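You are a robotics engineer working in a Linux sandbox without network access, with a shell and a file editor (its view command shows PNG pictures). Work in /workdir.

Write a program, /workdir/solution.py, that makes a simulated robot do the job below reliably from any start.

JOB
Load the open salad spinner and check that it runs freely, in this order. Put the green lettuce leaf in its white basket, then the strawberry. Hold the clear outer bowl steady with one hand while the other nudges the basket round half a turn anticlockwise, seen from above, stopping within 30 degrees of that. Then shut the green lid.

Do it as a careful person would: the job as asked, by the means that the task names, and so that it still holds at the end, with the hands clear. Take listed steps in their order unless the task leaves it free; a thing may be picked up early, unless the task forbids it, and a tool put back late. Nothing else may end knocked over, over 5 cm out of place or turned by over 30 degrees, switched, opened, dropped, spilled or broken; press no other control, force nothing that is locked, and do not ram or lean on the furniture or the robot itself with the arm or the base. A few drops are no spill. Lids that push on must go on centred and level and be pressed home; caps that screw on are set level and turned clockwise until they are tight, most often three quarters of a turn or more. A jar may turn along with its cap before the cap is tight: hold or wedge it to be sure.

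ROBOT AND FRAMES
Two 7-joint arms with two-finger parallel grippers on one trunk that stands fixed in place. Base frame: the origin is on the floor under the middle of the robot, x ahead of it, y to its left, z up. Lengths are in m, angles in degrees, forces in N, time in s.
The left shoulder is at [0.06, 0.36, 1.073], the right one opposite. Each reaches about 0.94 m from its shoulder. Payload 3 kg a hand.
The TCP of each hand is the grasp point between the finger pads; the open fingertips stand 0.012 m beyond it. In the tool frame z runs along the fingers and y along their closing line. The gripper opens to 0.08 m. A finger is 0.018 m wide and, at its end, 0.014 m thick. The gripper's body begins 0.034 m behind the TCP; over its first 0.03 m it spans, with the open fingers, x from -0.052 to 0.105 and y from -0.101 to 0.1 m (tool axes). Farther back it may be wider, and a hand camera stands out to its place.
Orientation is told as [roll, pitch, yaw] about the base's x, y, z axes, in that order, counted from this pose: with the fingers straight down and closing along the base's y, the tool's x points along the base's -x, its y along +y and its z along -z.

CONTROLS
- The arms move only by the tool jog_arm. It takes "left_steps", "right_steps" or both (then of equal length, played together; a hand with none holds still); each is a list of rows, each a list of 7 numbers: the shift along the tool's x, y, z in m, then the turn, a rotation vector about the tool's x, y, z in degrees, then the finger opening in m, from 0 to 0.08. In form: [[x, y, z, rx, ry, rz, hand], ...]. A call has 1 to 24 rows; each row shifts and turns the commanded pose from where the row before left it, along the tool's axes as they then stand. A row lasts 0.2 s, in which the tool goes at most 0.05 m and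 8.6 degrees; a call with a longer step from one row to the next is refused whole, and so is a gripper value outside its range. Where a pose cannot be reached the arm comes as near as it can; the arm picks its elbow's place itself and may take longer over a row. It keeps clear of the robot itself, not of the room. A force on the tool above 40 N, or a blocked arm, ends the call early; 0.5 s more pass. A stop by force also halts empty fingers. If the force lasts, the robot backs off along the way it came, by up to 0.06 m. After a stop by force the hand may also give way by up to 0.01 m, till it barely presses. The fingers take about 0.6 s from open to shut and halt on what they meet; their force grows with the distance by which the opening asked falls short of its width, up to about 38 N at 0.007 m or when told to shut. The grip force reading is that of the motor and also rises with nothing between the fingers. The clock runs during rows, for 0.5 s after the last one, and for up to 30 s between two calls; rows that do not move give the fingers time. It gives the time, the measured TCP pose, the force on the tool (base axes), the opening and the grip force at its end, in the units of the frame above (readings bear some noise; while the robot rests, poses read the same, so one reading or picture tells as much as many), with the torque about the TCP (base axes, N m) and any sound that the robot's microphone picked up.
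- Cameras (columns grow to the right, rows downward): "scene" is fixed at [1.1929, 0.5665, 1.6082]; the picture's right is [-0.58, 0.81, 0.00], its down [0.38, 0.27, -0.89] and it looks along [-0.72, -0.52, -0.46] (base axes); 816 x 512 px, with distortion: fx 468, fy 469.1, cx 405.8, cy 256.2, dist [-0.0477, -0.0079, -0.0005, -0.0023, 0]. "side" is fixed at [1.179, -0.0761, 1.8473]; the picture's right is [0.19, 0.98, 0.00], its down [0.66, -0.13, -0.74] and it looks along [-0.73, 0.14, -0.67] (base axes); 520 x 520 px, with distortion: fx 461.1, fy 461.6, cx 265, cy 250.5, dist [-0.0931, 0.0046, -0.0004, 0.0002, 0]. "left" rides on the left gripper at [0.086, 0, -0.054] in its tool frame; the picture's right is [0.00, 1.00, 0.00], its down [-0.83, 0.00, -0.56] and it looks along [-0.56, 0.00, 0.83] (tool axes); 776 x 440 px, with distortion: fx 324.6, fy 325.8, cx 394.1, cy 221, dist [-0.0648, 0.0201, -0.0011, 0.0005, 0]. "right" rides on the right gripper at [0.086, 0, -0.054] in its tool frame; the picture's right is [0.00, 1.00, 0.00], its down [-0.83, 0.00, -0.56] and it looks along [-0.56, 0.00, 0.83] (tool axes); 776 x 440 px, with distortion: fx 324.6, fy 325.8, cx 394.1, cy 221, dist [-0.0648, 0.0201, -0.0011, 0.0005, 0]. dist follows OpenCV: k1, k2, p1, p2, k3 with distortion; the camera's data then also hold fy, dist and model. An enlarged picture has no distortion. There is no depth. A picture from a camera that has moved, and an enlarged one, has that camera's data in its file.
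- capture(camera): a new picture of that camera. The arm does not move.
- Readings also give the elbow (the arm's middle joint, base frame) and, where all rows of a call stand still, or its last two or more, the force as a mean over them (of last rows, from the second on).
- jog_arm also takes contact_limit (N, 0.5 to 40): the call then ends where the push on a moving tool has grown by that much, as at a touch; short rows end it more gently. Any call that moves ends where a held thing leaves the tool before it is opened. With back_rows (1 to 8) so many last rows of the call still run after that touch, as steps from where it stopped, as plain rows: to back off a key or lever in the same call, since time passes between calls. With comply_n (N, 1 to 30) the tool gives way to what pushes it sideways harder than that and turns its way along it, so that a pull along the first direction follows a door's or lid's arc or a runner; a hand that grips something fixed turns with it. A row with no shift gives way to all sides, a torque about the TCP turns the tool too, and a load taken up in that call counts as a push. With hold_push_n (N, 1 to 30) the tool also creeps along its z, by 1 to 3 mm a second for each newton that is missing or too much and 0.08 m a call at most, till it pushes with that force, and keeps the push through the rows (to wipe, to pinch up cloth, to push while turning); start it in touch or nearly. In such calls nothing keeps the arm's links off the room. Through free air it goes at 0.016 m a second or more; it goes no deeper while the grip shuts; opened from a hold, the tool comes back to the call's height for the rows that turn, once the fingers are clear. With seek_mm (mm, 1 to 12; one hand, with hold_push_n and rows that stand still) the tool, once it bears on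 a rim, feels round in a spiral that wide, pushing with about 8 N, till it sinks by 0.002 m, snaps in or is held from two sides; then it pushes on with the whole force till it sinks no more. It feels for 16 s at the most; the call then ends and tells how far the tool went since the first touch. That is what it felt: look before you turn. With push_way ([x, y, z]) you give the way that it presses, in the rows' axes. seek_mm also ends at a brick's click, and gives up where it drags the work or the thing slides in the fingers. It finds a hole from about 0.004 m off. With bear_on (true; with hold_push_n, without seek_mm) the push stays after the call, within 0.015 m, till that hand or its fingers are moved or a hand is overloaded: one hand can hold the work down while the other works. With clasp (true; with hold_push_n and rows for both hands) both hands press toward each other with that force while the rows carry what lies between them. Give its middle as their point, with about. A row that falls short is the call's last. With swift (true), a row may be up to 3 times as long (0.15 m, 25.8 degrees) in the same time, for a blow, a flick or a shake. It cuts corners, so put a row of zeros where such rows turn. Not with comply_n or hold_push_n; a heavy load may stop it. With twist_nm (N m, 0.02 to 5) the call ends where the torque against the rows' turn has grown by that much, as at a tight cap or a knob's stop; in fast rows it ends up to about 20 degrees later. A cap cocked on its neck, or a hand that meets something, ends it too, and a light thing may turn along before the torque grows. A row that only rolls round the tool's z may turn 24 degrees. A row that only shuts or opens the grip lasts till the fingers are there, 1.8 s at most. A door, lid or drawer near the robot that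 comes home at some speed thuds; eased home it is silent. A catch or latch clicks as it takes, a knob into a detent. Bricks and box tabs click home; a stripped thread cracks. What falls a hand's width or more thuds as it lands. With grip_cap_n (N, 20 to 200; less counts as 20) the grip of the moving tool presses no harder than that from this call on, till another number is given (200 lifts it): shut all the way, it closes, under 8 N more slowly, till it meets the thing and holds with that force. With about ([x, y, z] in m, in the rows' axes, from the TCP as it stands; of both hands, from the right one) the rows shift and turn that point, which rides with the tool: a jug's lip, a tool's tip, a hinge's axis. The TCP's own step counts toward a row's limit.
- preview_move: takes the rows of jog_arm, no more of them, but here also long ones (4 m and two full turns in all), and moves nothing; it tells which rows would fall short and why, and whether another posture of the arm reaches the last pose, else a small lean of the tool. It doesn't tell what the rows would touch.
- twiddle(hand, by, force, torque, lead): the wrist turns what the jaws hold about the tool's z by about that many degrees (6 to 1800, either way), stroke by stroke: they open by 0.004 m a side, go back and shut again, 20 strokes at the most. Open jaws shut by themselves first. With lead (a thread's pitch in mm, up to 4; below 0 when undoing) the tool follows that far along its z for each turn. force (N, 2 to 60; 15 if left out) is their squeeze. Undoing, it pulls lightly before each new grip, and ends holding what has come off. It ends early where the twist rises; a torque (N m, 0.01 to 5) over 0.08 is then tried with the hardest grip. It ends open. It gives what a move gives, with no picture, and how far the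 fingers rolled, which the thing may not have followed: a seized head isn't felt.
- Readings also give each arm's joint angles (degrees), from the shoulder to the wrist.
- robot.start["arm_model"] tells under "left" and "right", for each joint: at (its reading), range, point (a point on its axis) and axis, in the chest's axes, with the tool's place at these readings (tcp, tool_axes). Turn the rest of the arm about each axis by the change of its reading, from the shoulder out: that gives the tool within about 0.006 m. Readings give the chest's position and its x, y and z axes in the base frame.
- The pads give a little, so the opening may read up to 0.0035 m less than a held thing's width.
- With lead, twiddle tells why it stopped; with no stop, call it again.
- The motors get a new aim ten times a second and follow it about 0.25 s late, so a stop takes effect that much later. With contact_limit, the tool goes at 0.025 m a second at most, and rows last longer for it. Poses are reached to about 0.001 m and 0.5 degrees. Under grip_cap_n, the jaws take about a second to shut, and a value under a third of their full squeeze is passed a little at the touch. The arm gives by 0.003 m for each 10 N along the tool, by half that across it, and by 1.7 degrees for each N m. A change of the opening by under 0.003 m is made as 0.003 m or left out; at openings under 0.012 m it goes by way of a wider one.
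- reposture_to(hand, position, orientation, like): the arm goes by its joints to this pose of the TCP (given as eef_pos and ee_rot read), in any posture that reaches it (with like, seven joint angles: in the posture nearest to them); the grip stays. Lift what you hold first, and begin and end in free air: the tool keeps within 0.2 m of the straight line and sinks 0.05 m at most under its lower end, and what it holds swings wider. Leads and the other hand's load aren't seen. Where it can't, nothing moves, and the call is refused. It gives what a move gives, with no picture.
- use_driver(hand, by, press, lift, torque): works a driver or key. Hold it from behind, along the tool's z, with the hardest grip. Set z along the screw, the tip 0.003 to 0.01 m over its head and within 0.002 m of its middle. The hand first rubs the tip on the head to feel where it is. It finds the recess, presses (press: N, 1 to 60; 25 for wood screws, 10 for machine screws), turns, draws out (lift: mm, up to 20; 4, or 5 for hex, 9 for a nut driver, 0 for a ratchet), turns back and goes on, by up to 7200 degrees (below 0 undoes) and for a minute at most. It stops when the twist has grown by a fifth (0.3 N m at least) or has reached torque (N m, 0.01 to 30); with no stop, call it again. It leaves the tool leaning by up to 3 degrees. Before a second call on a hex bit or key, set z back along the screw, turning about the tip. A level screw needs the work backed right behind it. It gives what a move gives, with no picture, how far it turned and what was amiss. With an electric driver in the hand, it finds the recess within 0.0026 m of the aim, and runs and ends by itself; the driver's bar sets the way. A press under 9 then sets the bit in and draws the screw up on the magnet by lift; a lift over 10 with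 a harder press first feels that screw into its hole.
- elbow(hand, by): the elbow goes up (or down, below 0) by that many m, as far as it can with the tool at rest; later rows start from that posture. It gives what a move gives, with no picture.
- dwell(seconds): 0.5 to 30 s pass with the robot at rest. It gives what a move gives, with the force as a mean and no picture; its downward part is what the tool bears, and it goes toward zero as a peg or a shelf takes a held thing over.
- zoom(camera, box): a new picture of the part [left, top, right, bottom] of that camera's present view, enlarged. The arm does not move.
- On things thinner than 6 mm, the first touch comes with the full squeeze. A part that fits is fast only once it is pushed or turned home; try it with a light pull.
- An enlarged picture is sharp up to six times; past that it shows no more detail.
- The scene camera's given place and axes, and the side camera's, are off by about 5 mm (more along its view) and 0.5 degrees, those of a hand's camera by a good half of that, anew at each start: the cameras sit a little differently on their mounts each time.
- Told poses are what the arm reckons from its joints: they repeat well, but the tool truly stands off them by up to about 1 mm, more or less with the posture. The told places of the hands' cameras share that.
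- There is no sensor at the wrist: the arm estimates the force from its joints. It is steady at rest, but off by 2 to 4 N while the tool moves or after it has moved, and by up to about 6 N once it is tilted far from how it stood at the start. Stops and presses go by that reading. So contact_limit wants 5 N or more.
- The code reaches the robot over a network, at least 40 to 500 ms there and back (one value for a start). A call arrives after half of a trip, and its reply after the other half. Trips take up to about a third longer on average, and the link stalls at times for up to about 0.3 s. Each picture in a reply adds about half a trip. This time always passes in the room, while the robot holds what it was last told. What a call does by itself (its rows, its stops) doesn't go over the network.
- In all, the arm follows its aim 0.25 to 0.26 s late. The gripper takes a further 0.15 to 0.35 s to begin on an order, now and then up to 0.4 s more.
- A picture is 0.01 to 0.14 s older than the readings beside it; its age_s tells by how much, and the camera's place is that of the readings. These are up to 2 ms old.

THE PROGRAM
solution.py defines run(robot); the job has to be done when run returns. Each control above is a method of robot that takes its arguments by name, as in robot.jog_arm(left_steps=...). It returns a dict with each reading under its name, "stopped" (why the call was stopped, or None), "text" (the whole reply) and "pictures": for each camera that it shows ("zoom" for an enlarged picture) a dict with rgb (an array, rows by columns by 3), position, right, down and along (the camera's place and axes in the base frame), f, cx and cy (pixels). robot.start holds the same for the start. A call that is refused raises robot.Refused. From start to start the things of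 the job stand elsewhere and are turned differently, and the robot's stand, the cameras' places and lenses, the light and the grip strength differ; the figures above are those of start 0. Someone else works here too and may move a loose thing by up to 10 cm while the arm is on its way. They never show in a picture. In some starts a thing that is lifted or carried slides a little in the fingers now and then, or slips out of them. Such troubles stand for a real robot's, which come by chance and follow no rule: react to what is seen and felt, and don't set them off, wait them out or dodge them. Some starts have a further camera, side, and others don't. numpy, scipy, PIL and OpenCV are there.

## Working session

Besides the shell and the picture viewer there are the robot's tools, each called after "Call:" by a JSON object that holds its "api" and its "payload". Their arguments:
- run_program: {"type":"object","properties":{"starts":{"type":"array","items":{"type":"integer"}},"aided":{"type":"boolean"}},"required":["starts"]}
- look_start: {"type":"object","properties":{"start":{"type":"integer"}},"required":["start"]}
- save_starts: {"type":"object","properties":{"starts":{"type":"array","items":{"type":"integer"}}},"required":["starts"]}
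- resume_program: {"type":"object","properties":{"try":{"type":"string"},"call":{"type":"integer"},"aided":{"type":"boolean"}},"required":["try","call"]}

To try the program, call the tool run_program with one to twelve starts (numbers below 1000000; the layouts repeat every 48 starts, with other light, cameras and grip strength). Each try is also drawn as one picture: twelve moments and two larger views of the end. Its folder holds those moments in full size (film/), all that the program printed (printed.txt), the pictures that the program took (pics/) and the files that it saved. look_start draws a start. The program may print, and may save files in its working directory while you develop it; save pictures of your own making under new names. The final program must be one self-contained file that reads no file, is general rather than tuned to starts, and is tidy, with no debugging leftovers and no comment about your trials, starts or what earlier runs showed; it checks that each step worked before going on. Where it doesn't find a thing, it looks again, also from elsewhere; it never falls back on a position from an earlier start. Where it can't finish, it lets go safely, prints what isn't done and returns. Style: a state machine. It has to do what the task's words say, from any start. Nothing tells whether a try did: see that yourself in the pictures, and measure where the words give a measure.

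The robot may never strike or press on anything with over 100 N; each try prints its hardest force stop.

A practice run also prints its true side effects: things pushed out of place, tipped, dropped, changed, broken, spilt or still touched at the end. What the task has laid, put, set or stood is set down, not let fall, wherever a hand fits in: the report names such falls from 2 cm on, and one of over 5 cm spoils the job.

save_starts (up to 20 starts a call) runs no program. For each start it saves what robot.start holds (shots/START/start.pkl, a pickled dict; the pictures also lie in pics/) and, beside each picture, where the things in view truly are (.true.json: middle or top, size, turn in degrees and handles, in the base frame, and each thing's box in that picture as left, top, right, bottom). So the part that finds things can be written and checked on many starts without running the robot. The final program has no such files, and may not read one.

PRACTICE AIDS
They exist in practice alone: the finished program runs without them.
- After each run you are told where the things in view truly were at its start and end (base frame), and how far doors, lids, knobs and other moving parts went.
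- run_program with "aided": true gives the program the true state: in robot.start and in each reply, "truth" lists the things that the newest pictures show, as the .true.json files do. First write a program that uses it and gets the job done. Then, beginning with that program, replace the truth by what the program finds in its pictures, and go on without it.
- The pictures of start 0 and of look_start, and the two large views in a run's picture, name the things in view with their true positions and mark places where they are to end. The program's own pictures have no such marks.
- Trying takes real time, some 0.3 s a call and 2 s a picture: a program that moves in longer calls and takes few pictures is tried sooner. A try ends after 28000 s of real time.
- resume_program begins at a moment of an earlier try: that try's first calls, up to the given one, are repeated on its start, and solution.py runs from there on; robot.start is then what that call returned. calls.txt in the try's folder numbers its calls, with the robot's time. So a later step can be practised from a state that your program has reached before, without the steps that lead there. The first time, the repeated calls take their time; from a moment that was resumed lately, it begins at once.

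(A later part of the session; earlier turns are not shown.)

```bash
cd /workdir && cat src/c_arm.py src/d_moves.py
```

```text
# ---------------------------------------------------------------- the arms and what is round them

def beads(*strings):
    """Spheres (x, y, z, radius) set along lines, each given as (from, to, radius, count)."""
    return np.vstack([np.c_[np.linspace(a, b, count), np.full(count, r)] for a, b, r, count in strings])


def mirrored(spheres, signs):
    return np.r_[spheres, spheres * (*signs, 1)]


# The links behind joints 3 to 6, from the shoulder, with the arm straight up.
LINKS = {2: beads(((0, 0, 0.14), (0, 0, 0.22), 0.065, 2), ((0.05, 0.04, 0.28), (0.083, 0.055, 0.316), 0.062, 2)),
         3: beads(((0.083, -0.055, 0.316), (0.03, -0.025, 0.38), 0.062, 2), ((0, 0, 0.42), (0, 0, 0.48), 0.062, 2)),
         4: beads(((0, 0.025, 0.53), (0, 0.07, 0.57), 0.045, 2), ((0, 0.085, 0.61), (0, 0.09, 0.65), 0.036, 2),
                  ((0, 0.075, 0.70), (0, 0.03, 0.70), 0.056, 2)),
         5: beads(((0, -0.005, 0.70), (-0.045, 0, 0.70), 0.052, 2), ((-0.088, 0, 0.665), (-0.088, 0, 0.715), 0.052, 2))}
# The gripper without its fingers, in the tool frame.
PALM = np.r_[
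    beads(((0, -0.084, -0.052), (0, 0.084, -0.052), 0.018, 13), ((0, -0.068, -0.09), (0, 0.068, -0.09), 0.03, 5),
          ((-0.036, 0, -0.061), (-0.036, 0, -0.072), 0.018, 2), ((0.045, 0, -0.098), (0.07, 0, -0.086), 0.016, 2),
          ((0.092, 0, -0.068), (0.092, 0, -0.068), 0.022, 1), ((0, 0, -0.125), (0, 0, -0.155), 0.048, 2)),
    mirrored(beads(((0, 0.084, -0.068), (0, 0.084, -0.10), 0.0185, 3),
                   ((-0.011, 0.094, -0.042), (0.011, 0.094, -0.042), 0.006, 2),
                   ((-0.048, 0.012, -0.05), (-0.048, 0.012, -0.05), 0.005, 1)), (1, -1, 1))]
BULGE = beads(((-0.012, 0.06, -0.135), (0.012, 0.06, -0.135), 0.028, 2))      # on the left wrist; mirrored on the right
# The whole hand, coarsely.
HULL = beads(((0, -0.072, -0.072), (0, 0.072, -0.072), 0.044, 4), ((0.092, 0, -0.068), (0.092, 0, -0.068), 0.024, 1),
             ((0, 0, -0.135), (0, 0, -0.135), 0.06, 1), ((0, -0.015, -0.012), (0, 0.015, -0.012), 0.025, 2))
FINGER = beads(((0, 0.007, 0.003), (0, 0.008, -0.009), 0.009, 2), ((0, 0.013, -0.024), (0, 0.013, -0.024), 0.013, 1))
ROOMY_RANGES = rad([[-120, 120], [-85, 92], [-150, 150], [34, 165], [-155, 155], [-25, 170], [-200, 110]])


class Arm:
    """One arm's kinematics, for many postures at once."""

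    def __init__(self, hand, start):
        model = start["arm_model"][hand]
        chest, axes = np.array(start["chest position"]), np.array(start["chest axes"])
        self.hand, self.side = hand, 1 if hand == "left" else -1
        self.points, self.axes = chest + np.array(model["point"]) @ axes, unit(np.array(model["axis"]) @ axes)
        rots, shifts = self.frames(-rad(model["at"]))
        self.tcp = rots[6] @ (chest + np.array(model["tcp"]) @ axes) + shifts[6]
        self.tool = rots[6] @ (np.array(model["tool_axes"]) @ axes).T
        self.points, self.axes = apply(rots, self.points) + shifts, apply(rots, self.axes)
        self.shoulder = self.points[0]
        self.links = {joint: spheres + (*self.shoulder, 0) for joint, spheres in LINKS.items()}
        self.palm = np.r_[PALM, BULGE * (1, self.side, 1, 1)]
        self.radii = np.concatenate([spheres[:, 3] for spheres in LINKS.values()])
        self.senses = np.sign(self.axes.sum(1))
        self.low, self.high = np.clip(ROOMY_RANGES.T, *rad(model["range"]).T)

    def frames(self, q):
        """The rotations and shifts that take each link from the straight arm to these postures."""
        rots, shifts = [np.eye(3)], [np.zeros(3)]
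        for joint in range(7):
            rots.append(rots[-1] @ turn(self.axes[joint], q[..., joint]))
            shifts.append(shifts[-1] + (rots[-2] - rots[-1]) @ self.points[joint])
        return np.stack(rots[1:], -3), np.stack(shifts[1:], -2)

    def pose(self, q, frames=None):
        rots, shifts = frames or self.frames(q)
        return rots[..., 6, :, :] @ self.tcp + shifts[..., 6, :], rots[..., 6, :, :] @ self.tool

    def reach(self, q, position, rot, steps, free=False):
        """Move postures to poses by the least joint motion.  Gives them, and by how much they miss."""
        for step in range(steps + 1):
            rots, shifts = self.frames(q)
            tcp, tool = self.pose(q, (rots, shifts))
            swing = np.cross(tool, rot, axis=-2).sum(-1) / 2
            angle = np.arctan2(norm(swing), ((tool * rot).sum((-1, -2)) - 1) / 2)
            error = np.concatenate([position - tcp, 0.2 * angle[..., None] * unit(swing)], -1)
            if step == steps:
                return q, norm(error)
            axes = apply(rots, self.axes)
            effect = np.concatenate([np.cross(axes, tcp[..., None, :] - apply(rots, self.points) - shifts), 0.2 * axes], -1)
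            damping = (1e-5 + 0.05 * norm(error) ** 2)[..., None, None] * np.eye(6)
            change = (effect @ np.linalg.solve(effect.swapaxes(-1, -2) @ effect + damping, error[..., None]))[..., 0]
            q = q + change if free else np.clip(q + change, self.low, self.high)

    def follow(self, q, positions, rots):
        """The postures that jogging through these poses leads to, and the worst miss or overrun of a range."""
        postures, fault = [], 0
        for i in range(positions.shape[-2]):
            q, miss = self.reach(q, positions[..., i, :], rots[..., i, :, :], 2, free=True)
            postures.append(q)
            fault = np.maximum(fault, miss + 0.1 * np.maximum(self.low - q, q - self.high).max(-1).clip(0))
        return np.stack(postures, -2), fault

    def guesses(self, rng, positions):
        """Postures with the elbow up that point roughly at these places."""
        q = rng.normal(rad([0, 35, 0, 80, 0, 80, -45]), rad([30, 20, 45, 20, 60, 40, 90]), (len(positions), 7))
        way = positions - self.shoulder
        q[:, 0] += self.senses[0] * np.arctan2(way[:, 1], way[:, 0]) - 0.5 * q[:, 2]
        return np.clip(q, self.low, self.high)

    def spheres(self, q, *on_tool):
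        """Centres and radii of the spheres round the links, and of each further set that rides on the tool."""
        rots, shifts = self.frames(q)
        tcp, tool = self.pose(q, (rots, shifts))
        links = np.concatenate([s[:, :3] @ rots[..., j, :, :].swapaxes(-1, -2) + shifts[..., j, None, :]
                                for j, s in self.links.items()], -2)
        return [(links, self.radii)] + [(s[:, :3] @ tool.swapaxes(-1, -2) + tcp[..., None, :], s[:, 3]) for s in on_tool]

    def outline(self, q):
        """Coarse spheres round the arm in one posture, or in several."""
        return np.vstack([np.c_[centres.reshape(-1, 3), np.resize(radii, centres.size // 3)]
                          for centres, radii in self.spheres(q, HULL)])


def to_spheres(points, spheres):
    if not len(spheres):
        return np.ones(points.shape[:-1])
    return (cdist(spheres[:, :3], points.reshape(-1, 3)) - spheres[:, 3:]).min(0).reshape(points.shape[:-1])


class World:
    """What one arm has to keep clear of.

    Beyond the job's things the counter bears others that are not modelled, so straying there counts as a risk.
    """
    TRUNK = np.r_[beads(((-0.05, 0, 0.8), (-0.05, 0, 1.45), 0.05, 9), ((-0.04, -0.06, 1.49), (-0.04, 0.06, 1.49), 0.06, 3)),
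                  mirrored(beads(((0.06, 0.36, 0.85), (0.06, 0.36, 0.95), 0.09, 2)), (1, -1, 1))]
    CLUTTER_Z = COUNTER_Z + 0.26
    WAYS = heading(np.linspace(0, 2 * np.pi, 24, endpoint=False))

    def __init__(self, arm, other_arm, spinner, lying=(), free_spots=()):
        self.arm, self.spinner = arm, spinner
        self.robot = np.r_[other_arm, self.TRUNK]
        self.lying = np.array(lying)
        free = np.array([[*arm.shoulder, 0.5], [*arm.shoulder * (1, -1, 1), 0.5], [*spinner.centre, LID_R + 0.06],
                         *([*spot, 0.06] for spot in free_spots)])
        self.bounds = (self.WAYS @ free[:, :3].T + free[:, 3]).max(1, keepdims=True)

    def judge(self, q, opening=0.08, load=0.0, touches="", lid=None):
        """For each posture: the least room beyond the needed margins, and a cost for narrow or risky places."""
        fingers = mirrored(FINGER + (0, opening / 2, 0, 0), (1, -1, 1))
        fingers = np.r_[fingers, [[0, 0, 0.004, load]]] if load else fingers
        links, hull, palm, fingers = self.arm.spheres(q, HULL, self.arm.palm, fingers)
        lid = None if lid is None else lid[..., None]
        things = {"counter": lambda p: np.minimum(p[..., 2] - COUNTER_Z, to_spheres(p, self.lying) - 0.004),
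                  "bowl": self.spinner.to_bowl, "lid": lambda p: self.spinner.to_lid(p, lid) - 0.005}

        def room(part, *distances):
            return np.minimum.reduce([(distance(part[0]) - part[1]).min(-1) for distance in distances])

        close = np.minimum(room(palm, *things.values()), room(fingers, *(things[k] for k in things if k != touches))) - 0.003
        wide = np.minimum.reduce([room(links, *things.values()) - 0.010,
                                  room(hull, lambda p: norm(p - self.arm.shoulder) - 0.16),
                                  *(room(part, lambda p: to_spheres(p, self.robot)) - 0.02 for part in (links, hull))])
        stray = 0
        for centres, radii in (links, hull):
            beyond = (self.WAYS @ centres.reshape(-1, 3).T - self.bounds).max(0).reshape(centres.shape[:-1]) + radii
            depth = np.maximum(np.minimum(beyond, self.CLUTTER_Z - centres[..., 2] + radii), beyond - 0.17)
            stray = np.maximum(stray, depth.max(-1))
        unease = 0.6 * np.exp(-close.clip(0) / 0.005) + 1.5 * np.exp(-wide.clip(0) / 0.015) + (stray / 0.03) ** 2
        return np.minimum(close, wide), unease


# ---------------------------------------------------------------- planning

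@dataclass(frozen=True)
class Move:
    """A family of tool paths.  path(*numbers) gives positions, rotations and a cost of its own."""
    path: object
    bounds: list
    opening: float
    load: float = 0.0                 # the radius of what the fingers hold
    touches: str = ""                 # what the fingers may touch
    lid: object = None                # gives the lid's angles along the path, where the move changes them


@dataclass(frozen=True)
class Plan:
    hand: str
    numbers: np.ndarray
    positions: np.ndarray
    rots: np.ndarray
    postures: np.ndarray
    cost: float
    fault: float                      # by how much it misses a pose or cuts into a margin

    @property
    def sound(self):
        return self.fault < 0.0006

    @property
    def usable(self):
        return self.fault < 0.004

    @property
    def rank(self):
        return self.cost if self.sound else 1000 + self.fault


def effort(change):
    return norm(change * (1.0, 1.0, 0.8, 0.8, 0.5, 0.5, 0.3))


def assess(world, move, numbers, seeds, present, steps):
    """Plans for these members of a move's family, each begun in the posture that its seed leads to."""
    positions, rots, cost = move.path(*numbers.T)
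    first, _ = world.arm.reach(seeds, positions[:, 0], rots[:, 0], steps)
    postures, fault = world.arm.follow(first, positions, rots)
    slack, unease = np.full(len(numbers), -0.1), np.zeros(len(numbers))
    near = np.flatnonzero(fault <= max(0.03, np.quantile(fault, 0.1)))
    lid = move.lid and move.lid(*numbers[near].T)
    room, narrow = world.judge(postures[near], move.opening, move.load, move.touches, lid)
    slack[near], unease[near] = room.min(1), narrow.max(1) + 0.6 * np.exp(-room[:, 0].clip(0) / 0.015)
    cost = cost + unease + 0.25 * effort(first - present) + 0.3 * effort(np.diff(postures, axis=1)).sum(1)
    return [Plan(world.arm.hand, *plan) for plan in zip(numbers, positions, rots, postures, cost, fault + (-slack).clip(0))]


def sample(world, move, present, rng):
    """Plans from all over a move's family, the most promising first."""
    low, high = np.array(move.bounds).T
    numbers = rng.uniform(low, high, (2000, len(low)))
    plans = assess(world, move, numbers, world.arm.guesses(rng, move.path(*numbers.T)[0][:, 0]), present, 14)
    return sorted(plans, key=lambda plan: plan.cost + 150 * plan.fault)


def refine(world, move, leaders, present, rng, spread=0.12):
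    """The best plan that an evolution strategy finds from these; the weaker lines die out on the way."""
    low, high = np.array(move.bounds).T
    scale = np.r_[np.minimum(high - low, 2.0), 3.0]      # the last number swivels the elbow
    tribes = [(0.0, plan.numbers, plan.postures[0], spread ** 2 * np.eye(len(scale))) for plan in leaders]
    fittest = []
    for generation in range(32):
        if generation in (6, 12, 20):
            tribes = sorted(tribes, key=lambda tribe: tribe[0])[:(len(tribes) + 1) // 2]
            if generation > 6 and min(plan.rank for plan in fittest) < 1.2:
                break
        size = min(256 // len(tribes), 48)
        _, means, postures, spreads = (np.array(part) for part in zip(*tribes))
        steps = rng.normal(size=(len(tribes), size, len(scale))) @ np.linalg.cholesky(spreads).swapaxes(1, 2)
        numbers = (means[:, None] + steps[..., :-1] * scale[:-1]).clip(low, high).reshape(-1, len(low))
        seeds = (postures[:, None] + steps[..., -1:] * scale[-1] * np.eye(7)[2]).reshape(-1, 7)
        plans = assess(world, move, numbers, seeds, present, 5)
        fittest.append(min(plans, key=lambda plan: plan.rank))
        fitness = np.reshape([plan.cost + 200 * 1.1 ** generation * plan.fault for plan in plans], (-1, size))
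        for i, elite in enumerate(np.argsort(fitness)[:, :size // 4]):
            chosen = [plans[i * size + k] for k in elite]
            tribes[i] = (fitness[i, elite].mean(), np.mean([plan.numbers for plan in chosen], 0), chosen[0].postures[0],
                         0.65 * spreads[i] + 0.38 * steps[i, elite].T @ steps[i, elite] / len(elite))
    return min(fittest, key=lambda plan: plan.rank)


def search(world, move, present, rng):
    """The best plan for a move, from leaders in unlike postures.  A hard move gets a second go."""
    found = []
    while not found or (len(found) < 2 and found[0].rank > 4 and found[0].fault < 0.03):
        leaders = []
        for plan in sample(world, move, present, rng)[:300]:
            if len(leaders) < 16 and all(effort(plan.postures[0] - other.postures[0]) > 0.45 for other in leaders):
                leaders.append(plan)
        found.append(refine(world, move, leaders, present, rng))
    return min(found, key=lambda plan: plan.rank)


def route(world, start, goal, rng, opening, load=0.0):
    """Postures from start to goal, joined by straight joint moves that keep clear.  None if none is found."""
    arm = world.arm
    ends = np.array([start, goal])
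    least = min(0.006, world.judge(ends, opening, load)[0].min() - 0.002)
    places = arm.pose(ends)[0] + 1e-6 * np.eye(2, 3)

    def risk(q):
        room, unease = world.judge(q, opening, load)
        tcp, tool = arm.pose(q)
        cost = unease + 6 * np.exp(-room.clip(0) / 0.015) + 2 * (1 + tool[..., 2, 2])
        if load:                      # carry it low, and over the counter between the two ends
            cost = cost + (to_segment(tcp, *places) / 0.1) ** 2
        return np.where(room >= least, cost, np.inf)

    def cheapest(nodes, joins):
        """The cheapest chain from the first node to the last along these joins, with its price."""
        i, j = np.nonzero(np.triu(joins | joins.T, 1))
        lengths, prices = effort(nodes[j] - nodes[i]), np.zeros(joins.shape)
        for part in np.array_split(np.arange(len(i)), len(i) // 300 + 1):
            counts = (lengths[part] / 0.035).astype(int) + 2
            q = np.vstack([np.linspace(nodes[i[k]], nodes[j[k]], count) for k, count in zip(part, counts)])
            risks = np.add.reduceat(risk(q), np.cumsum(counts) - counts) / counts
            prices[i[part], j[part]] = np.where(np.isfinite(risks), 0.25 + lengths[part] * (1 + risks), 0)
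        reached, before = dijkstra(prices, directed=False, indices=len(nodes) - 1, return_predecessors=True)
        chain = [0]
        while before[chain[-1]] >= 0:
            chain.append(before[chain[-1]])
        return nodes[chain], reached[0]

    def shortened(chain):
        """The chain, improved by trying postures near it."""
        for spread in (0.15, 0.08):
            nodes = np.repeat(chain, [1] + [9] * (len(chain) - 2) + [1], 0)
            loose = np.r_[False, (np.diff(nodes, axis=0) == 0).all(1)]
            nodes[loose] = (nodes[loose] + spread * rng.normal(size=nodes[loose].shape)).clip(arm.low, arm.high)
            stage = np.cumsum(~loose)
            chain, _ = cheapest(nodes, np.isin(stage[:, None] - stage, (1, 2)) | np.outer(~loose, ~loose))
        return chain

    chain, price = cheapest(ends, np.ones((2, 2), bool))
    if price < 0.4 + 2 * effort(goal - start):
        return chain
    for count, spread in ((150, 0.05), (500, 0.13), (800, 0.16), (1200, 0.22)):
        share = rng.uniform(-0.2, 1.2, (count, 1)).clip(0, 1)
        nodes = start + share * (goal - start) + spread * rng.random((count, 1)) * rng.normal(0, (2, 2, 3, 2, 3, 3, 7), (count, 7))
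        aside = spread * np.c_[rng.normal(0, 0.8, (count, 2)), rng.uniform(-0.3, 3, count)]
        nodes = nodes.clip(arm.low, arm.high)
        nodes = arm.reach(nodes, places[0] + share * (places[1] - places[0]) + aside, arm.pose(nodes)[1], 6)[0]
        nodes = np.r_[[start], nodes[np.isfinite(risk(nodes))], [goal]]
        order = np.argsort(np.argsort(effort(nodes[:, None] - nodes)))
        chain, price = cheapest(nodes, order <= np.r_[100, np.full(len(nodes) - 2, 7), 100][:, None])
        if np.isfinite(price):
            return shortened(chain)
    return None


# ---------------------------------------------------------------- the moves

CAMERA_PLACE = np.array([0.086, 0, -0.0545])
CAMERA_LEAN = rad(34.2)               # of a hand camera's view from the tool's z
ALL_ROUND = (-3.6, 3.6)
STROKE = rad(30)
TAB_GRIP = 0.275                      # from the hinge to where the fingers take the tab


def posed(yaw, pitch=0.0, roll=0.0):
    """Fingers down, then leant about their closing line (pitch) and across it (roll), then turned."""
    return turn(Z, yaw) @ turn(Y, pitch) @ turn(X, roll) @ FINGERS_DOWN


def lowest_corner(rot, width):
    """How far fingertips that span this width reach below the TCP."""
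    return np.abs(rot[..., 2, :]) @ (FINGER_HALF, width / 2, FINGERTIP)


def looking(target, spinner, distances, slant):
    """Aim the hand's camera at a target, with a clear line of sight."""
    def path(bearing, tilt, yaw, distance):
        rot = turn(Z, bearing) @ turn(Y, tilt) @ posed(yaw - bearing, CAMERA_LEAN)
        back = apply(turn(Z, bearing) @ turn(Y, tilt), Z)
        sight = target + distance[:, None, None] * np.linspace(0.2, 1, 14)[:, None] * back[:, None]
        blocked = (0.04 - spinner.to_lid(sight).min(1)).clip(0)
        position = sight[:, -1] - rot @ CAMERA_PLACE
        return position[:, None], rot[:, None], 1.5 * (tilt / slant) ** 2 + 150 * blocked + 3 * (1 + rot[:, 2, 2])
    return Move(path, [ALL_ROUND, (0, slant), ALL_ROUND, distances], 0.08)


def grasping(food, seen):
    """Come down on food that lies on the counter, with the fingers to either side of its length."""
    opening = food.width + 0.028

    def path(yaw, pitch, roll, shift, *detour):
        rot = posed(seen.axis + yaw, pitch, roll)
        position = seen.position + shift[:, None] * heading(seen.axis) - 0.005 * rot[..., 2]
        position[:, 2] = np.maximum(position[:, 2], COUNTER_Z + 0.002 + lowest_corner(rot, opening + 0.028))
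        leg = apply(rot, np.stack(detour, -1) - 0.075 * Z)
        leg[:, 2] = leg[:, 2].clip(0)
        hover = -0.035 * rot[..., 2]
        hover[:, 2] = hover[:, 2].clip(food.height + 0.008)
        positions = (position[:, None] + np.array([1, 0.66, 0.33, 0, 0, 0])[:, None] * leg[:, None]
                     + np.array([1, 1, 1, 1, 0.5, 0])[:, None] * hover[:, None])
        askew = (food is LEAF) * wrap(2 * yaw) / 2
        cost = ((pitch / rad(45)) ** 2 + (roll / rad(12)) ** 2 + (shift / 0.01) ** 2 + (askew / rad(14)) ** 2
                + (norm(np.stack(detour, -1)) / 0.06) ** 2)
        return positions, np.repeat(rot[:, None], 6, 1), cost
    roll, shift = (0.0, 0.014) if food is LEAF else (rad(12), 0.0)
    bounds = [ALL_ROUND, (-rad(70), rad(70)), (-roll, roll), (-shift, shift), (-0.05, 0.06), (-0.07, 0.07), (0, 0.05)]
    return Move(path, bounds, opening, touches="counter")


def placing(food, spinner, grip_pitch, taken=()):
    """Reach as deep into the basket as the hand fits, near its middle and beside what lies there."""
    def path(yaw, pitch, roll, along, across, height):
        rot = posed(yaw, pitch, roll)
        position = spinner.centre + apply(turn(Z, yaw), np.stack([along, across + 0.096 * roll, height], -1))
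        drop = (position + 0.006 * rot[..., 2]) * (1, 1, 0)
        off = norm(drop - spinner.centre)
        cost = 90 * (height - 0.955).clip(0) + 200 * (off - (0.04 if food is LEAF else 0.028)).clip(0)
        if food is LEAF:
            cost = cost + 40 * (0.028 - off).clip(0) + ((pitch - grip_pitch) / rad(45)) ** 4
        for a, b in taken:
            cost = cost + 40 * (0.04 - to_segment(drop, a, b)).clip(0)
        lift = np.linspace(1, 0, 7)[:, None] ** 1.5 * (RIM_Z + 0.035 + food.length / 2 - height)[:, None, None] * Z
        return position[:, None] + lift, np.repeat(rot[:, None], 7, 1), cost
    bounds = [ALL_ROUND, (-rad(40), rad(40)), (-rad(30), rad(30)), (-0.045, 0.045), (-0.02, 0.02), (0.95, 1.02)]
    return Move(path, bounds, food.width + 0.012, load=food.length / 2)


def holding(spinner):
    """Pinch the bowl's rim square on one of its flats, so that it is not twisted, and above the basket's ring."""
    def path(aside, flip, pitch):
        bearing = spinner.facing + FLAT * (aside // FLAT + 0.5)
        rot = turn(Z, bearing) @ turn(Y, WALL_LEAN) @ posed(np.where(flip > 0, np.pi / 2, -np.pi / 2), pitch)
        above = lowest_corner(rot, 0.0)[:, None] - 0.006
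        position = spinner.centre + (RIM_R + np.tan(WALL_LEAN) * above) * heading(bearing) + (RIM_Z + above) * Z
        positions = position[:, None] - np.array([[0.07], [0.045], [0.02], [0]]) * rot[:, None, :, 2]
        return positions, np.repeat(rot[:, None], 4, 1), (pitch / rad(20)) ** 2
    return Move(path, [ALL_ROUND, (-1, 1), (-rad(35), rad(35))], 0.018, touches="bowl")


def nudging(spinner):
    """Rest the shut fingertips on the basket's ring and take it along, anticlockwise."""
    def path(bearing, yaw, lean, sway):
        bearings = bearing[:, None] + STROKE * np.array([-0.5, -0.5, -0.5, -0.17, 0.17, 0.5, 0.5])
        local = turn(Y, lean) @ turn(X, sway) @ posed(yaw)
        tip = FINGERTIP * local[..., 2]
        width = np.abs(local[:, 0, :2]) @ (FINGER_HALF, 0.014)
        offset = (RING_R - (width - 0.006).clip(0) / 2)[:, None] * X - tip
        offset[:, 2] = RING_TOP + lowest_corner(local, 0.028)
        positions = spinner.centre + apply(turn(Z, bearings), offset[:, None])
        positions[..., 2] += (0.06, 0.015, 0, 0, 0, 0, 0.015)
        return positions, turn(Z, bearings) @ local[:, None], (lean / rad(12)) ** 2 + (sway / rad(25)) ** 2
    return Move(path, [ALL_ROUND, ALL_ROUND, (-rad(20), rad(20)), (-rad(40), rad(40))], 0.0, touches="bowl")


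def shutting(spinner, ends):
    """Take the lid's tab by its side edges and lead it down; the pads swivel on it as the hand's angle changes."""
    share = np.r_[0, 0, np.linspace(0, 1, 10), 1]
    backed = np.r_[0.06, 0.03, np.zeros(10), 0.05][:, None]

    def lid(end, *_):
        return spinner.lid + share * (end - spinner.lid)[:, None]

    def path(end, flip, first, middle, last, roll):
        hinge, radial, lateral, top = spinner.frame(lid(end))
        swivel = first[:, None] + share * (last - first)[:, None] + 4 * share * (1 - share) * middle[:, None]
        back = np.cos(swivel)[..., None] * top + np.sin(swivel)[..., None] * radial
        closing = np.where(flip > 0, 1, -1)[:, None, None] * lateral + 0 * back
        rots = np.stack([np.cross(back, closing), closing, -back], -1) @ turn(X, roll)[:, None]
        cost = (10 * (end - ends[0]) + 1.0 * (end > ends[0] + 0.01) + 0.3 * np.abs(np.diff(swivel)).sum(1)
                + 50 * (np.abs(swivel - rad(90)).max(1) - rad(125)).clip(0) + (roll / rad(8)) ** 2)
        return hinge + TAB_GRIP * radial - backed * rots[..., 2], rots, cost
    bounds = [ends, (-1, 1), (-rad(35), rad(215)), (-rad(45), rad(45)), (-rad(35), rad(215)), (-rad(12), rad(12))]
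    return Move(path, bounds, TAB_WIDTH + 0.02, touches="lid", lid=lid)


def resting(arm, outward=55):
    """A high posture, turned by so many degrees to the arm's own side."""
    return rad([arm.senses[0] * arm.side * outward, -25, 0, 82, 0, 122, 0])
```

```bash
cd /workdir && cat src/e_rig.py src/f_job.py src/z_dev.py build.py sub.py show.sh
```

```text
# ---------------------------------------------------------------- the robot

def degrees_between(rot, other):
    """The turn from one rotation to another, as a rotation vector in the first one's axes."""
    return Rotation.from_matrix(rot.T @ other).as_rotvec(degrees=True)


class Rig:
    """The robot, with its newest readings and what its hands were last told."""

    def __init__(self, robot):
        self.robot, self.readings = robot, robot.start
        pictures = robot.start["pictures"]
        self.arms = {hand: Arm(hand, robot.start) for hand in HANDS}
        self.told = {hand: self.pose(hand) for hand in HANDS}
        self.opening = {hand: min(self.read(hand, "finger_gap"), 0.08) for hand in HANDS}
        self.mounts = {hand: mount_error(pictures[hand], *self.pose(hand)) for hand in HANDS}
        self.fixed_cameras = [camera for camera in pictures if camera not in HANDS]
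        self.first_views = [self.view_of(camera, picture) for camera, picture in pictures.items()]

    def read(self, hand, name):
        return np.array(self.readings[f"{hand}_{name}"], float)[()]

    def pose(self, hand):
        rot = Rotation.from_euler("xyz", self.read(hand, "ee_rot"), degrees=True).as_matrix()
        return self.read(hand, "eef_pos"), rot @ FINGERS_DOWN

    def posture(self, hand):
        return rad(self.read(hand, "joint angles"))

    def view_of(self, camera, picture):
        if camera in HANDS:
            return View(picture, self.pose(camera)[1] @ self.mounts[camera])
        return View(picture, fixed=True)

    def view(self, camera):
        reply = self.robot.capture(camera=camera)
        dev_truth(reply)  # dev
        return self.view_of(camera, reply["pictures"][camera])

    def fixed_views(self):
        return [self.view(camera) for camera in self.fixed_cameras]

    def call(self, hand, goal, control, /, **arguments):
        """Run a control that takes a hand to a pose.  Gives why it did not get there, or None."""
        self.readings = getattr(self.robot, control)(**arguments)
        position, rot = self.pose(hand)
        off = norm(position - goal[0]) + 0.0017 * norm(degrees_between(rot, goal[1]))
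        why = self.readings["stopped"] or (f"the {hand} hand fell short" if off > 0.012 else None)
        self.told[hand] = (position, rot) if why else goal
        dev_call(self, hand, control, goal, arguments)  # dev
        return why

    def jog(self, hand, positions, rots, step=0.025, **options):
        """Take a hand along straight lines through these poses.  Gives why it stopped, or None."""
        here, facing = self.told[hand]
        rows = []
        for position, rot in zip(positions, rots):
            count = int(max(norm(position - here) / step, norm(degrees_between(facing, rot)) / 5)) + 1
            for left in range(count, 0, -1):
                shift, swing = ((position - here) @ facing / left).round(4), (degrees_between(facing, rot) / left).round(1)
                here, facing = here + facing @ shift, facing @ Rotation.from_rotvec(swing, degrees=True).as_matrix()
                rows.append(([*shift.tolist(), *swing.tolist(), self.opening[hand]], (here, facing)))
        for first in range(0, len(rows), 24):
            steps, poses = zip(*rows[first:first + 24])
            why = self.call(hand, poses[-1], "jog_arm", **{f"{hand}_steps": list(steps)}, **options)
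            if why:
                return why
        return None

    def move(self, hand, positions, rots, **options):
        """As jog, where nothing should stop the hand."""
        why = self.jog(hand, positions, rots, **options)
        if why:
            raise Trouble(why)

    def grip(self, hand, opening):
        """Set the fingers' opening.  Gives the grip force."""
        self.opening[hand] = float(np.clip(opening, 0, 0.08))
        rows = [[0.0] * 6 + [self.opening[hand]]] * 4
        self.call(hand, self.told[hand], "jog_arm", **{f"{hand}_steps": rows})
        return self.read(hand, "grasp_force")

    def swing(self, hand, q):
        """Take an arm to a nearby posture by a straight joint move."""
        arm = self.arms[hand]
        position, rot = arm.pose(q)
        orientation = Rotation.from_matrix(rot @ FINGERS_DOWN).as_euler("xyz", degrees=True)
        why = self.call(hand, (position, rot), "reposture_to", hand=hand, position=position.tolist(),
                        orientation=orientation.tolist(), like=np.degrees(q).tolist())
        if why or norm(arm.outline(self.posture(hand)) - arm.outline(q)).max() > 0.05:
            raise Trouble(why or f"the {hand} arm took another posture")


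# ---------------------------------------------------------------- the job

OTHER = {"left": "right", "right": "left"}
TOUCH = 6.0                           # N: what stops a guarded move
GENTLE = 1.9                          # N: the grip on food
PATIENCE = 12                         # how many troubles the job may meet
LOOKOUTS = [(hand, outward) for outward in (0, -30, 35) for hand in HANDS]


class Job:
    """A state machine: each state does one step, checks it, and gives the next state."""

    def __init__(self, robot):
        self.rig = Rig(robot)
        self.rng = np.random.default_rng(0)
        self.views = self.rig.first_views
        self.spinner = None
        self.lying = {}               # where each food was last seen on the counter
        self.clear_spots = []         # places on the counter that are known to be free of other things
        self.grasp = None             # the plan by which the food in hand was taken
        self.holder = None            # the hand on the bowl's rim
        self.next_plan = None         # what one state has planned for the next
        self.way_out = {}             # for each hand that is among things, the poses that lead out
        self.loaded = []
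        self.contents = self.contents_at_first = None
        self.turned = 0.0
        self.lid_shut = False
        self.troubles = 0

    def run(self):
        state = self.survey
        while state:
            dev_state(self, state)  # dev
            try:
                state = state()
            except (Trouble, self.rig.robot.Refused) as trouble:
                print(f"{state.__name__}: {trouble}")
                self.troubles += 1
                state = self.recover if self.troubles <= PATIENCE else self.give_up if state != self.give_up else None
        undone = [f"putting the {food.name} in the basket" for food in (LEAF, BERRY) if food not in self.loaded]
        undone += ["turning the basket"] * self.needs_turn + ["shutting the lid"] * (not self.lid_shut)
        print("Not done: " + ", ".join(undone) + "." if undone else "The job is done.")
        dev_end(self)  # dev

    @property
    def food(self):
        """The food whose turn it is."""
        return next((food for food in (LEAF, BERRY) if food not in self.loaded), None)

    @property
    def needs_turn(self):
        return bool(abs(self.turned - np.pi) > rad(15))

    # ------------------------------------------------------------ moving

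    def world(self, hand, other_postures=None, without=None):
        other = self.rig.arms[OTHER[hand]]
        outline = other.outline(self.rig.posture(other.hand) if other_postures is None else other_postures)
        lying = [ball for food, seen in self.lying.items() if food is not without for ball in food.balls(seen)]
        return World(self.rig.arms[hand], outline, self.spinner, lying, self.clear_spots)

    def plan(self, hand, move, beside=None, present=None, without=None):
        """The best plan for a move, with the other arm at rest or in the postures beside."""
        world = self.world(hand, resting(self.rig.arms[OTHER[hand]]) if beside is None else beside, without)
        plan = search(world, move, self.rig.posture(hand) if present is None else present, self.rng)
        dev_plan(plan, move)  # dev
        return plan

    def adapt(self, plan, move, without=None):
        """A plan like this one that suits the move as it now is."""
        world, present = self.world(plan.hand, without=without), self.rig.posture(plan.hand)
        same = assess(world, move, plan.numbers[None], present[None], present, 8)[0]
        if same.fault > plan.fault + 0.001:
            same = min(same, refine(world, move, [same], present, self.rng, 0.03), key=lambda plan: plan.rank)
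        dev_plan(same, move)  # dev
        return same

    def travel(self, hand, goal):
        """Take an arm through free air to a posture."""
        start = self.rig.posture(hand)
        if effort(goal - start) < 0.02:
            return
        load = self.food.length / 2 if self.carries(hand) else 0.0
        chain = route(self.world(hand), start, goal, self.rng, self.rig.opening[hand], load)
        if chain is None:
            raise Trouble(f"no clear way for the {hand} arm")
        for a, b in zip(chain, chain[1:]):
            for q in np.linspace(a, b, int(effort(b - a) / 0.8) + 2)[1:]:
                self.rig.swing(hand, q)
                self.check_load()

    def park(self, hand):
        self.travel(hand, resting(self.rig.arms[hand]))

    def begin(self, plan, make_move, look, without=None):
        """Go to a plan's start and look from there, till what is seen no longer changes it much.  Gives the plan."""
        for _ in range(4):
            if not plan.usable:
                raise Trouble(f"the {plan.hand} hand has no room for it")
            self.travel(plan.hand, plan.postures[0])
            look(plan.hand)
            plan = self.adapt(plan, make_move(), without)
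            if plan.usable and effort(plan.postures[0] - self.rig.posture(plan.hand)) < 0.1:
                return plan
        raise Trouble("things keep moving")

    def enter(self, plan, first, last, short=0.0):
        """Go along a part of a plan, noting the way back.  A touch may stop the hand that much short of its end."""
        positions, rots = plan.positions[:last + 1], plan.rots[:last + 1]
        why = self.rig.jog(plan.hand, positions[first:], rots[first:], contact_limit=TOUCH)
        left = norm(positions - self.rig.told[plan.hand][0])
        passed = max(np.argmin(left), 1)
        self.way_out[plan.hand] = positions[passed - 1::-1], rots[passed - 1::-1]
        if why and left[-1] > short:
            raise Trouble(why)

    def withdraw(self, hand):
        """Back a hand out along the way it came."""
        if hand in self.way_out:
            self.rig.move(hand, *self.way_out.pop(hand), step=0.015)

    def let_go(self, hand):
        self.rig.grip(hand, self.rig.read(hand, "finger_gap") + 0.012)
        if self.carries(hand):
            self.grasp = None
        self.withdraw(hand)

    def carries(self, hand):
        return self.grasp is not None and self.grasp.hand == hand

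    def squeeze(self, hand, food):
        """Close on soft food by so little at a time that the jaws never fall into their hard grip."""
        self.rig.grip(hand, food.width + 0.005)
        while not self.firm(hand):
            gap = self.rig.read(hand, "finger_gap")
            if gap < 0.7 * food.width:
                raise Trouble(f"the {food.name} is not between the fingers")
            self.rig.grip(hand, gap + 0.004)          # in free air the jaws make no steps under 0.003
            self.rig.grip(hand, gap - 0.001)

    def firm(self, hand):
        """Tighten a light touch to a gentle grip.  Gives whether the fingers hold something."""
        for _ in range(4):
            gap, force = self.rig.read(hand, "finger_gap"), self.rig.read(hand, "grasp_force")
            if force > GENTLE or (force < 0.35 and gap < self.rig.opening[hand] + 0.0001):
                break
            self.rig.grip(hand, gap - 0.0006)
        return self.rig.read(hand, "grasp_force") > GENTLE / 2

    def still_carries(self):
        if self.rig.read(self.grasp.hand, "grasp_force") < GENTLE / 2 and not self.firm(self.grasp.hand):
            self.grasp = None
        return self.grasp is not None

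    def check_load(self):
        if self.grasp and not self.still_carries():
            raise Trouble(f"the {self.food.name} has slipped out")

    def check_pinch(self, *_):
        if not 0.001 < self.rig.read(self.holder, "finger_gap") < 0.008:
            raise Trouble("the bowl is not held")

    # ------------------------------------------------------------ looking

    def look_at(self, target, distances, slant):
        """A picture of a place, from whichever hand can get one."""
        for hand in sorted(HANDS, key=lambda hand: norm(self.rig.pose(hand)[0] - target)):
            plan = self.plan(hand, looking(target, self.spinner, distances, slant))
            if plan.rank < 8:
                self.park(OTHER[hand])
                self.travel(hand, plan.postures[0])
                return self.rig.view(hand)
        return None

    def set_spinner(self, spinner):
        if spinner is None:
            raise Trouble("the spinner is not where it was")
        self.spinner = spinner
        dev_spinner(spinner)  # dev

    def check_ring(self, hand):
        self.set_spinner(centre_on_ring(self.rig.view(hand), self.spinner))

    def check_tab(self, hand):
        self.set_spinner(face_by_lid(self.rig.view(hand), self.spinner))

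    def check_food(self, hand):
        """Set the food's place right from a close picture."""
        food, before = self.food, self.lying[self.food]
        seen = [s for s in sightings(self.rig.view(hand), food, self.spinner) if norm(s.position - before.position) < 0.15]
        if not seen:
            raise Trouble(f"the {food.name} is not where it was")
        seen = max(seen, key=lambda s: s.weight)
        self.note(food, replace(seen, axis=before.axis + wrap(2 * (seen.axis - before.axis)) / 2))

    def note(self, food, seen):
        self.lying[food] = seen
        self.clear_spots.append(seen.position)
        dev_food(food, seen)  # dev

    # ------------------------------------------------------------ states

    def survey(self):
        """Find the spinner, and the food as far as it shows."""
        for hand, outward in [(None, None)] + LOOKOUTS:
            if hand:
                self.park(OTHER[hand])
                self.travel(hand, resting(self.rig.arms[hand], outward))
                self.views.append(self.rig.view(hand))
            spinner, score = find_spinner(self.views)
            dev_print("    spinner score %.2f" % score)  # dev
            if score > 0.5 or self.spinner is None:
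                self.set_spinner(spinner)
            if score > 1.0:
                break
        else:
            raise Trouble("the open spinner is nowhere to be seen")
        self.lying = {}
        for food in (LEAF, BERRY):
            if food not in self.loaded and not (self.grasp and food is self.food):
                seen = find_food(self.views, food, spinner)
                if seen and seen.eyes > 1:
                    self.note(food, seen)
        return self.choose

    def choose(self):
        if self.grasp:
            return self.place
        if self.food:
            return self.pick if self.food in self.lying else self.seek
        if not self.contents:
            return self.inspect
        if self.needs_turn:
            return self.hold
        return self.retire if self.lid_shut else self.shut

    def seek(self):
        """Look for the food from above, all round the spinner and in it."""
        food, centre = self.food, self.spinner.centre + COUNTER_Z * Z
        views = self.rig.fixed_views()
        hint = find_food(self.views + views, food, self.spinner)
        ahead = np.arctan2(centre[1], centre[0])
        sides = sorted((centre + far * heading(ahead + side) for side in (-np.pi / 2, np.pi / 2) for far in (0.25, 0.45)),
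                       key=lambda spot: self.spinner.to_lid(spot))
        for target in ([hint.position] * 2 if hint else []) + sides + [centre - 0.2 * heading(ahead), centre + 0.2 * heading(ahead)]:
            view = self.look_at(target, (0.4, 0.55), rad(35))
            views += [view] if view else []
            seen = find_food(views, food, self.spinner)
            if seen and (seen.eyes > 1 or any(s.weight > 0.6 for s in view and sightings(view, food, self.spinner) or ())):
                self.note(food, seen)
                return self.pick
        self.inspect()
        if food not in self.loaded:
            raise Trouble(f"the {food.name} is nowhere to be seen")
        return self.choose

    def grasping(self):
        return grasping(self.food, self.lying[self.food])

    def placing(self, grasp):
        taken = [self.contents.length_of(food) for food in self.loaded]
        return placing(self.food, self.spinner, grasp.numbers[1], taken)

    def pick(self):
        """Take the food with the hand that can best take it and put it in."""
        food, options = self.food, []
        for hand in sorted(HANDS, key=lambda hand: norm(self.rig.arms[hand].shoulder - self.lying[food].position)):
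            grasp = self.plan(hand, self.grasping(), without=food)
            if grasp.usable:
                options.append((grasp, self.plan(hand, self.placing(grasp), present=grasp.postures[0], without=food)))
                if sum(plan.rank for plan in options[-1]) < 6:
                    break
        if not options:
            raise Trouble(f"the {food.name} is out of reach")
        grasp, place = min(options, key=lambda pair: 2 * pair[0].rank + pair[1].rank)
        hand = grasp.hand
        self.park(OTHER[hand])
        self.rig.grip(hand, self.grasping().opening)
        grasp = self.begin(grasp, self.grasping, self.check_food, food)
        aim = self.lying[food]
        self.enter(grasp, 0, 3)
        self.check_food(hand)
        if norm(self.lying[food].position - aim.position) > 0.009 or abs(self.lying[food].axis - aim.axis) > rad(15):
            raise Trouble(f"the {food.name} has been moved")
        self.enter(grasp, 4, 5, short=0.004)
        self.squeeze(hand, food)
        del self.lying[food]
        self.grasp, self.next_plan = grasp, place
        self.withdraw(hand)
        self.check_load()
        return self.place

    def place(self):
        """Lower the food into the basket and let go of it there."""
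        grasp, hand = self.grasp, self.grasp.hand
        plan, self.next_plan = self.next_plan or self.plan(hand, self.placing(grasp)), None
        plan = self.begin(plan, lambda: self.placing(grasp), self.check_ring)
        self.enter(plan, 0, 6, short=0.015)
        dev_view(self.rig, hand)  # dev
        self.let_go(hand)
        return self.inspect

    def inspect(self):
        """Look into the basket: what lies in it, and how far it has gone round."""
        view = self.look_at(self.spinner.centre + FLOOR_Z * Z, (0.28, 0.42), rad(22))
        self.set_spinner(view and centre_on_ring(view, self.spinner))
        self.set_spinner(face_by_lid(view, self.spinner) or self.spinner)
        self.contents = Contents(view, self.spinner)
        self.loaded = [food for food in (LEAF, BERRY) if self.contents.holds(food)]
        if not self.food:
            self.contents_at_first = self.contents_at_first or self.contents
            self.turned = self.contents.turned_since(self.contents_at_first, self.turned)
        dev_contents(self, self.contents)  # dev
        return self.choose

    def plan_both(self, holder):
        """Plans for one hand to hold the bowl and the other to nudge the basket, clear of each other."""
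        hands, moves, samples = (holder, OTHER[holder]), (holding(self.spinner), nudging(self.spinner)), []
        for hand, move in zip(hands, moves):
            world = self.world(hand, resting(self.rig.arms[OTHER[hand]]))
            samples.append(sample(world, move, self.rig.posture(hand), self.rng)[:250])
        nudgers = np.array([self.rig.arms[hands[1]].outline(plan.postures[[2, 5]]) for plan in samples[1]])
        costs = np.array([plan.cost + 150 * plan.fault for plan in samples[1]])

        def together(hold):
            room = (to_spheres(nudgers[..., :3], self.rig.arms[holder].outline(hold.postures[-1])) - nudgers[..., 3]).min(1)
            return hold.cost + 150 * hold.fault + (costs + 80 * (0.05 - room).clip(0)).min()

        nudge = self.plan(hands[1], moves[1], min(samples[0], key=together).postures[-1])
        return self.plan(holder, moves[0], nudge.postures[[0, 2, 5]]), nudge

    def hold(self):
        """Pinch the rim of the outer bowl."""
        hold, nudge = min(map(self.plan_both, HANDS), key=lambda pair: pair[0].rank + pair[1].rank)
        self.holder, self.next_plan = hold.hand, nudge
        self.park(nudge.hand)
        self.rig.grip(hold.hand, holding(self.spinner).opening)
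        hold = self.begin(hold, lambda: holding(self.spinner), self.check_ring)
        self.enter(hold, 0, 3, short=0.002)
        self.rig.grip(hold.hand, 0.0)
        self.check_pinch()
        self.check_ring(hold.hand)
        return self.nudge

    def nudge(self):
        """Take the basket round in short strokes, watched by the hand that holds the bowl."""
        hand, self.contents = self.next_plan.hand, None
        self.rig.grip(hand, 0.0)
        plan = self.begin(self.next_plan, lambda: nudging(self.spinner), self.check_pinch)
        self.enter(plan, 0, 1)
        self.way_out[hand] = plan.positions[1::-1], plan.rots[1::-1]
        spot, rot = plan.positions[2], plan.rots[2]
        touched = self.rig.jog(hand, [spot - 0.005 * Z], [rot], step=0.002, contact_limit=5)
        height = self.rig.told[hand][0][2] - spot[2]
        if not touched or height > 0.004:
            raise Trouble("the basket's ring was not felt")
        self.rig.move(hand, [spot + 0.012 * Z], [rot])
        spot = spot + (min(height, 0.001) - 0.0012) * Z
        for _ in range(12):
            missing = np.pi - self.turned
            if abs(missing) < rad(8):
                break
            stroke = np.clip(missing, -STROKE, STROKE)
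            swings = turn(Z, STROKE / 2 + stroke * np.linspace(-0.5, 0.5, 11))
            arc, rots = self.spinner.centre + swings @ (spot - self.spinner.centre), swings @ rot
            self.rig.move(hand, arc[[5, 0, 0, 0, 0]] + np.outer((0.012, 0.012, 0.003, 0, 0), Z), rots[[5, 0, 0, 0, 0]])
            self.turned += stroke
            self.rig.move(hand, arc, rots)
            self.rig.move(hand, arc[-1] + np.outer((0.003, 0.012), Z), rots[[-1, -1]])
            self.check_pinch()
            seen = Contents(self.rig.view(self.holder), self.spinner)
            self.turned = seen.turned_since(self.contents_at_first, self.turned)
            dev_contents(self, seen)  # dev
        else:
            raise Trouble("the basket does not follow")
        self.next_plan = None
        self.withdraw(hand)
        self.let_go(self.holder)
        return self.inspect

    def shutting(self):
        return shutting(self.spinner, (0.0, rad(40)))

    def shut(self):
        """Lead the lid down by its tab, and ease it home."""
        plan = min((self.plan(hand, self.shutting()) for hand in HANDS), key=lambda plan: plan.rank)
        hand = plan.hand
        self.park(OTHER[hand])
        self.rig.grip(hand, self.shutting().opening)
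        plan = self.begin(plan, self.shutting, self.check_tab)
        self.enter(plan, 0, 2)
        self.rig.grip(hand, TAB_WIDTH + 0.004)
        if self.rig.grip(hand, TAB_WIDTH - 0.002) < 2:
            raise Trouble("the lid's tab is not between the fingers")
        dev_view(self.rig, hand)  # dev
        if not self.rig.jog(hand, plan.positions[3:-2], plan.rots[3:-2], step=0.012):
            dev_view(self.rig, hand)  # dev
            self.rig.jog(hand, [plan.positions[-2] - 0.003 * Z], [plan.rots[-2]], step=0.003, contact_limit=TOUCH)
        dev_view(self.rig, hand)  # dev
        position, rot = self.rig.told[hand]
        self.way_out[hand] = [position - 0.05 * rot[:, 2]], [rot]
        self.spinner = replace(self.spinner, lid=0.0)
        self.let_go(hand)
        return self.check_lid

    def check_lid(self):
        views = self.rig.fixed_views() + [self.rig.view(hand) for hand in HANDS]
        self.spinner = replace(self.spinner, lid=lid_angle(views, self.spinner))
        view = self.look_at(self.spinner.centre + HINGE_Z * Z, (0.3, 0.45), rad(45))
        self.spinner = replace(self.spinner, lid=lid_angle(views + [view] * bool(view), self.spinner))
        dev_print("    lid angle", np.degrees(self.spinner.lid))  # dev
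        self.lid_shut = self.spinner.lid < rad(4)
        if not self.lid_shut:
            self.troubles += 1
        return self.choose if self.troubles <= PATIENCE else self.give_up

    def retire(self):
        for hand in HANDS:
            self.park(hand)

    def free_hands(self):
        """Get the hands out of whatever they were doing.  Food that is held stays in hand."""
        self.next_plan = None
        for hand in reversed(list(self.way_out)):
            if self.carries(hand) and self.still_carries():
                self.withdraw(hand)
            else:
                self.let_go(hand)
        if self.grasp:
            self.still_carries()

    def recover(self):
        """Free the hands and take stock again."""
        self.free_hands()
        if self.spinner.lid != LID_OPEN:
            return self.check_lid
        self.views = self.rig.fixed_views() + [self.rig.view(hand) for hand in HANDS]
        return self.survey

    def give_up(self):
        """Put back what is in hand, and clear away."""
        self.free_hands()
        if self.grasp:
            self.travel(self.grasp.hand, self.grasp.postures[0])
            self.enter(self.grasp, 0, 5, short=0.03)
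            self.let_go(self.grasp.hand)
        return self.retire()


def run(robot):
    Job(robot).run()


np.set_printoptions(precision=4, suppress=True, linewidth=220)
_T = {}; _LOG = []
def dev_print(*a): print(*a)
def dev_state(job, state):
    if not _T: dev_truth(job.rig.robot.start)
    _LOG.append(state.__name__); print('STATE', state.__name__, job.rig.readings['time_s'])
def dev_end(job):
    print(' ' * 1900); print('STATES', ' '.join(s for s in _LOG if s != 'choose'), '| troubles', job.troubles)
def dev_truth(reply):
    th = {t['name']: t for t in reply.get('truth', []) if 'top' not in t}
    out = []
    for k, t in th.items():
        if k in ('lettuce leaf', 'strawberry', 'salad spinner'): v = (t['centre'], t['yaw'], t['tilt'])
        elif k in ('salad spinner basket', 'salad spinner lid'): v = t['now']
        else: continue
        if k not in _T or _T[k]['v'] != v: out.append('%s %s' % (k.split()[-1], v))
        _T[k] = dict(t, v=v)
    if out: print('        truth', ' | '.join(out))
def dev_spinner(sp):
    if 'salad spinner basket' in _T and 'salad spinner lid' in _T:
        c = np.array(_T['salad spinner basket']['pivot']); h = np.array(_T['salad spinner lid']['pivot']) - c
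        print('    spinner', sp.centre[:2], '%.1f' % np.degrees(sp.facing), 'ERR', ((sp.centre - c)[:2] * 1000).round(1), '%.1f' % np.degrees(wrap(sp.facing - np.arctan2(h[1], h[0]))))
    else: print('    spinner', sp.centre[:2], '%.1f' % np.degrees(sp.facing))
def dev_food(food, seen):
    t = _T.get(food.name)
    print('    food', food.name, seen.position[:2], '%.0f w %.2f eyes %d' % (np.degrees(seen.axis), seen.weight, seen.eyes),
          *(['ERR', ((seen.position - t['centre'])[:2] * 1000).round(1), '%.0f' % ((food is LEAF) * np.degrees(wrap(2 * (seen.axis - rad(t['yaw'] + 90)))) / 2)] if t else []))
def dev_contents(job, c):
    print('    contents', ['%.2f' % m.sum() for m in c.maps.values()], 'turned %.0f' % np.degrees(job.turned), 'true', _T.get('salad spinner basket', {}).get('now'))
def dev_view(rig, hand):
    rig.view(hand)
def dev_call(rig, hand, control, goal, arguments):
    r = rig.readings; p, R = rig.pose(hand)
    extra = [l for l in r['text'].split('\n') if 'heard' in l or 'reach' in l]
    print('      %6.1f %s %s at %s off %s F %s gap %.4f/%.4f %.1f N' % (r['time_s'], hand, control[:6], p, ((p - goal[0]) * 1000).round(1), rig.read(hand, 'wrist_force'),
          r[hand + '_finger_gap'], rig.opening[hand], r[hand + '_grasp_force']), (r['stopped'] or '')[:90], *extra)
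def dev_plan(plan, move):
    print('    plan', move.path.__qualname__.split('.')[0], plan.hand, 'cost %.2f fault %.4f' % (plan.cost, plan.fault), plan.numbers.round(3), np.degrees(plan.postures[0]).round())
import sys,glob,re
dev='final' not in sys.argv
fs=sorted(glob.glob('/workdir/src/*.py'))
s=''.join(open(f).read() for f in fs if dev or not f.endswith('z_dev.py'))
if not dev: s=''.join(l for l in s.splitlines(True) if not l.rstrip().endswith('# dev'))
open('/workdir/solution.py','w').write(s); compile(s,'s','exec'); print(len(s.splitlines()),'lines')
def sub(p,*pairs):
    p='/workdir/src/'+p
    s=open(p).read()
    for a,b in pairs:
        assert s.count(a)==1,(p,a,s.count(a))
        s=s.replace(a,b)
    open(p,'w').write(s)
#!/bin/bash
# condensed log of a run
grep -v "repost" $1/printed.txt | grep -vE "^ +$|STATE choose" | awk '/jog_ar/ && !/stopped|heard|reach/ {next} {print}' | cut -c1-${2:-190}
```

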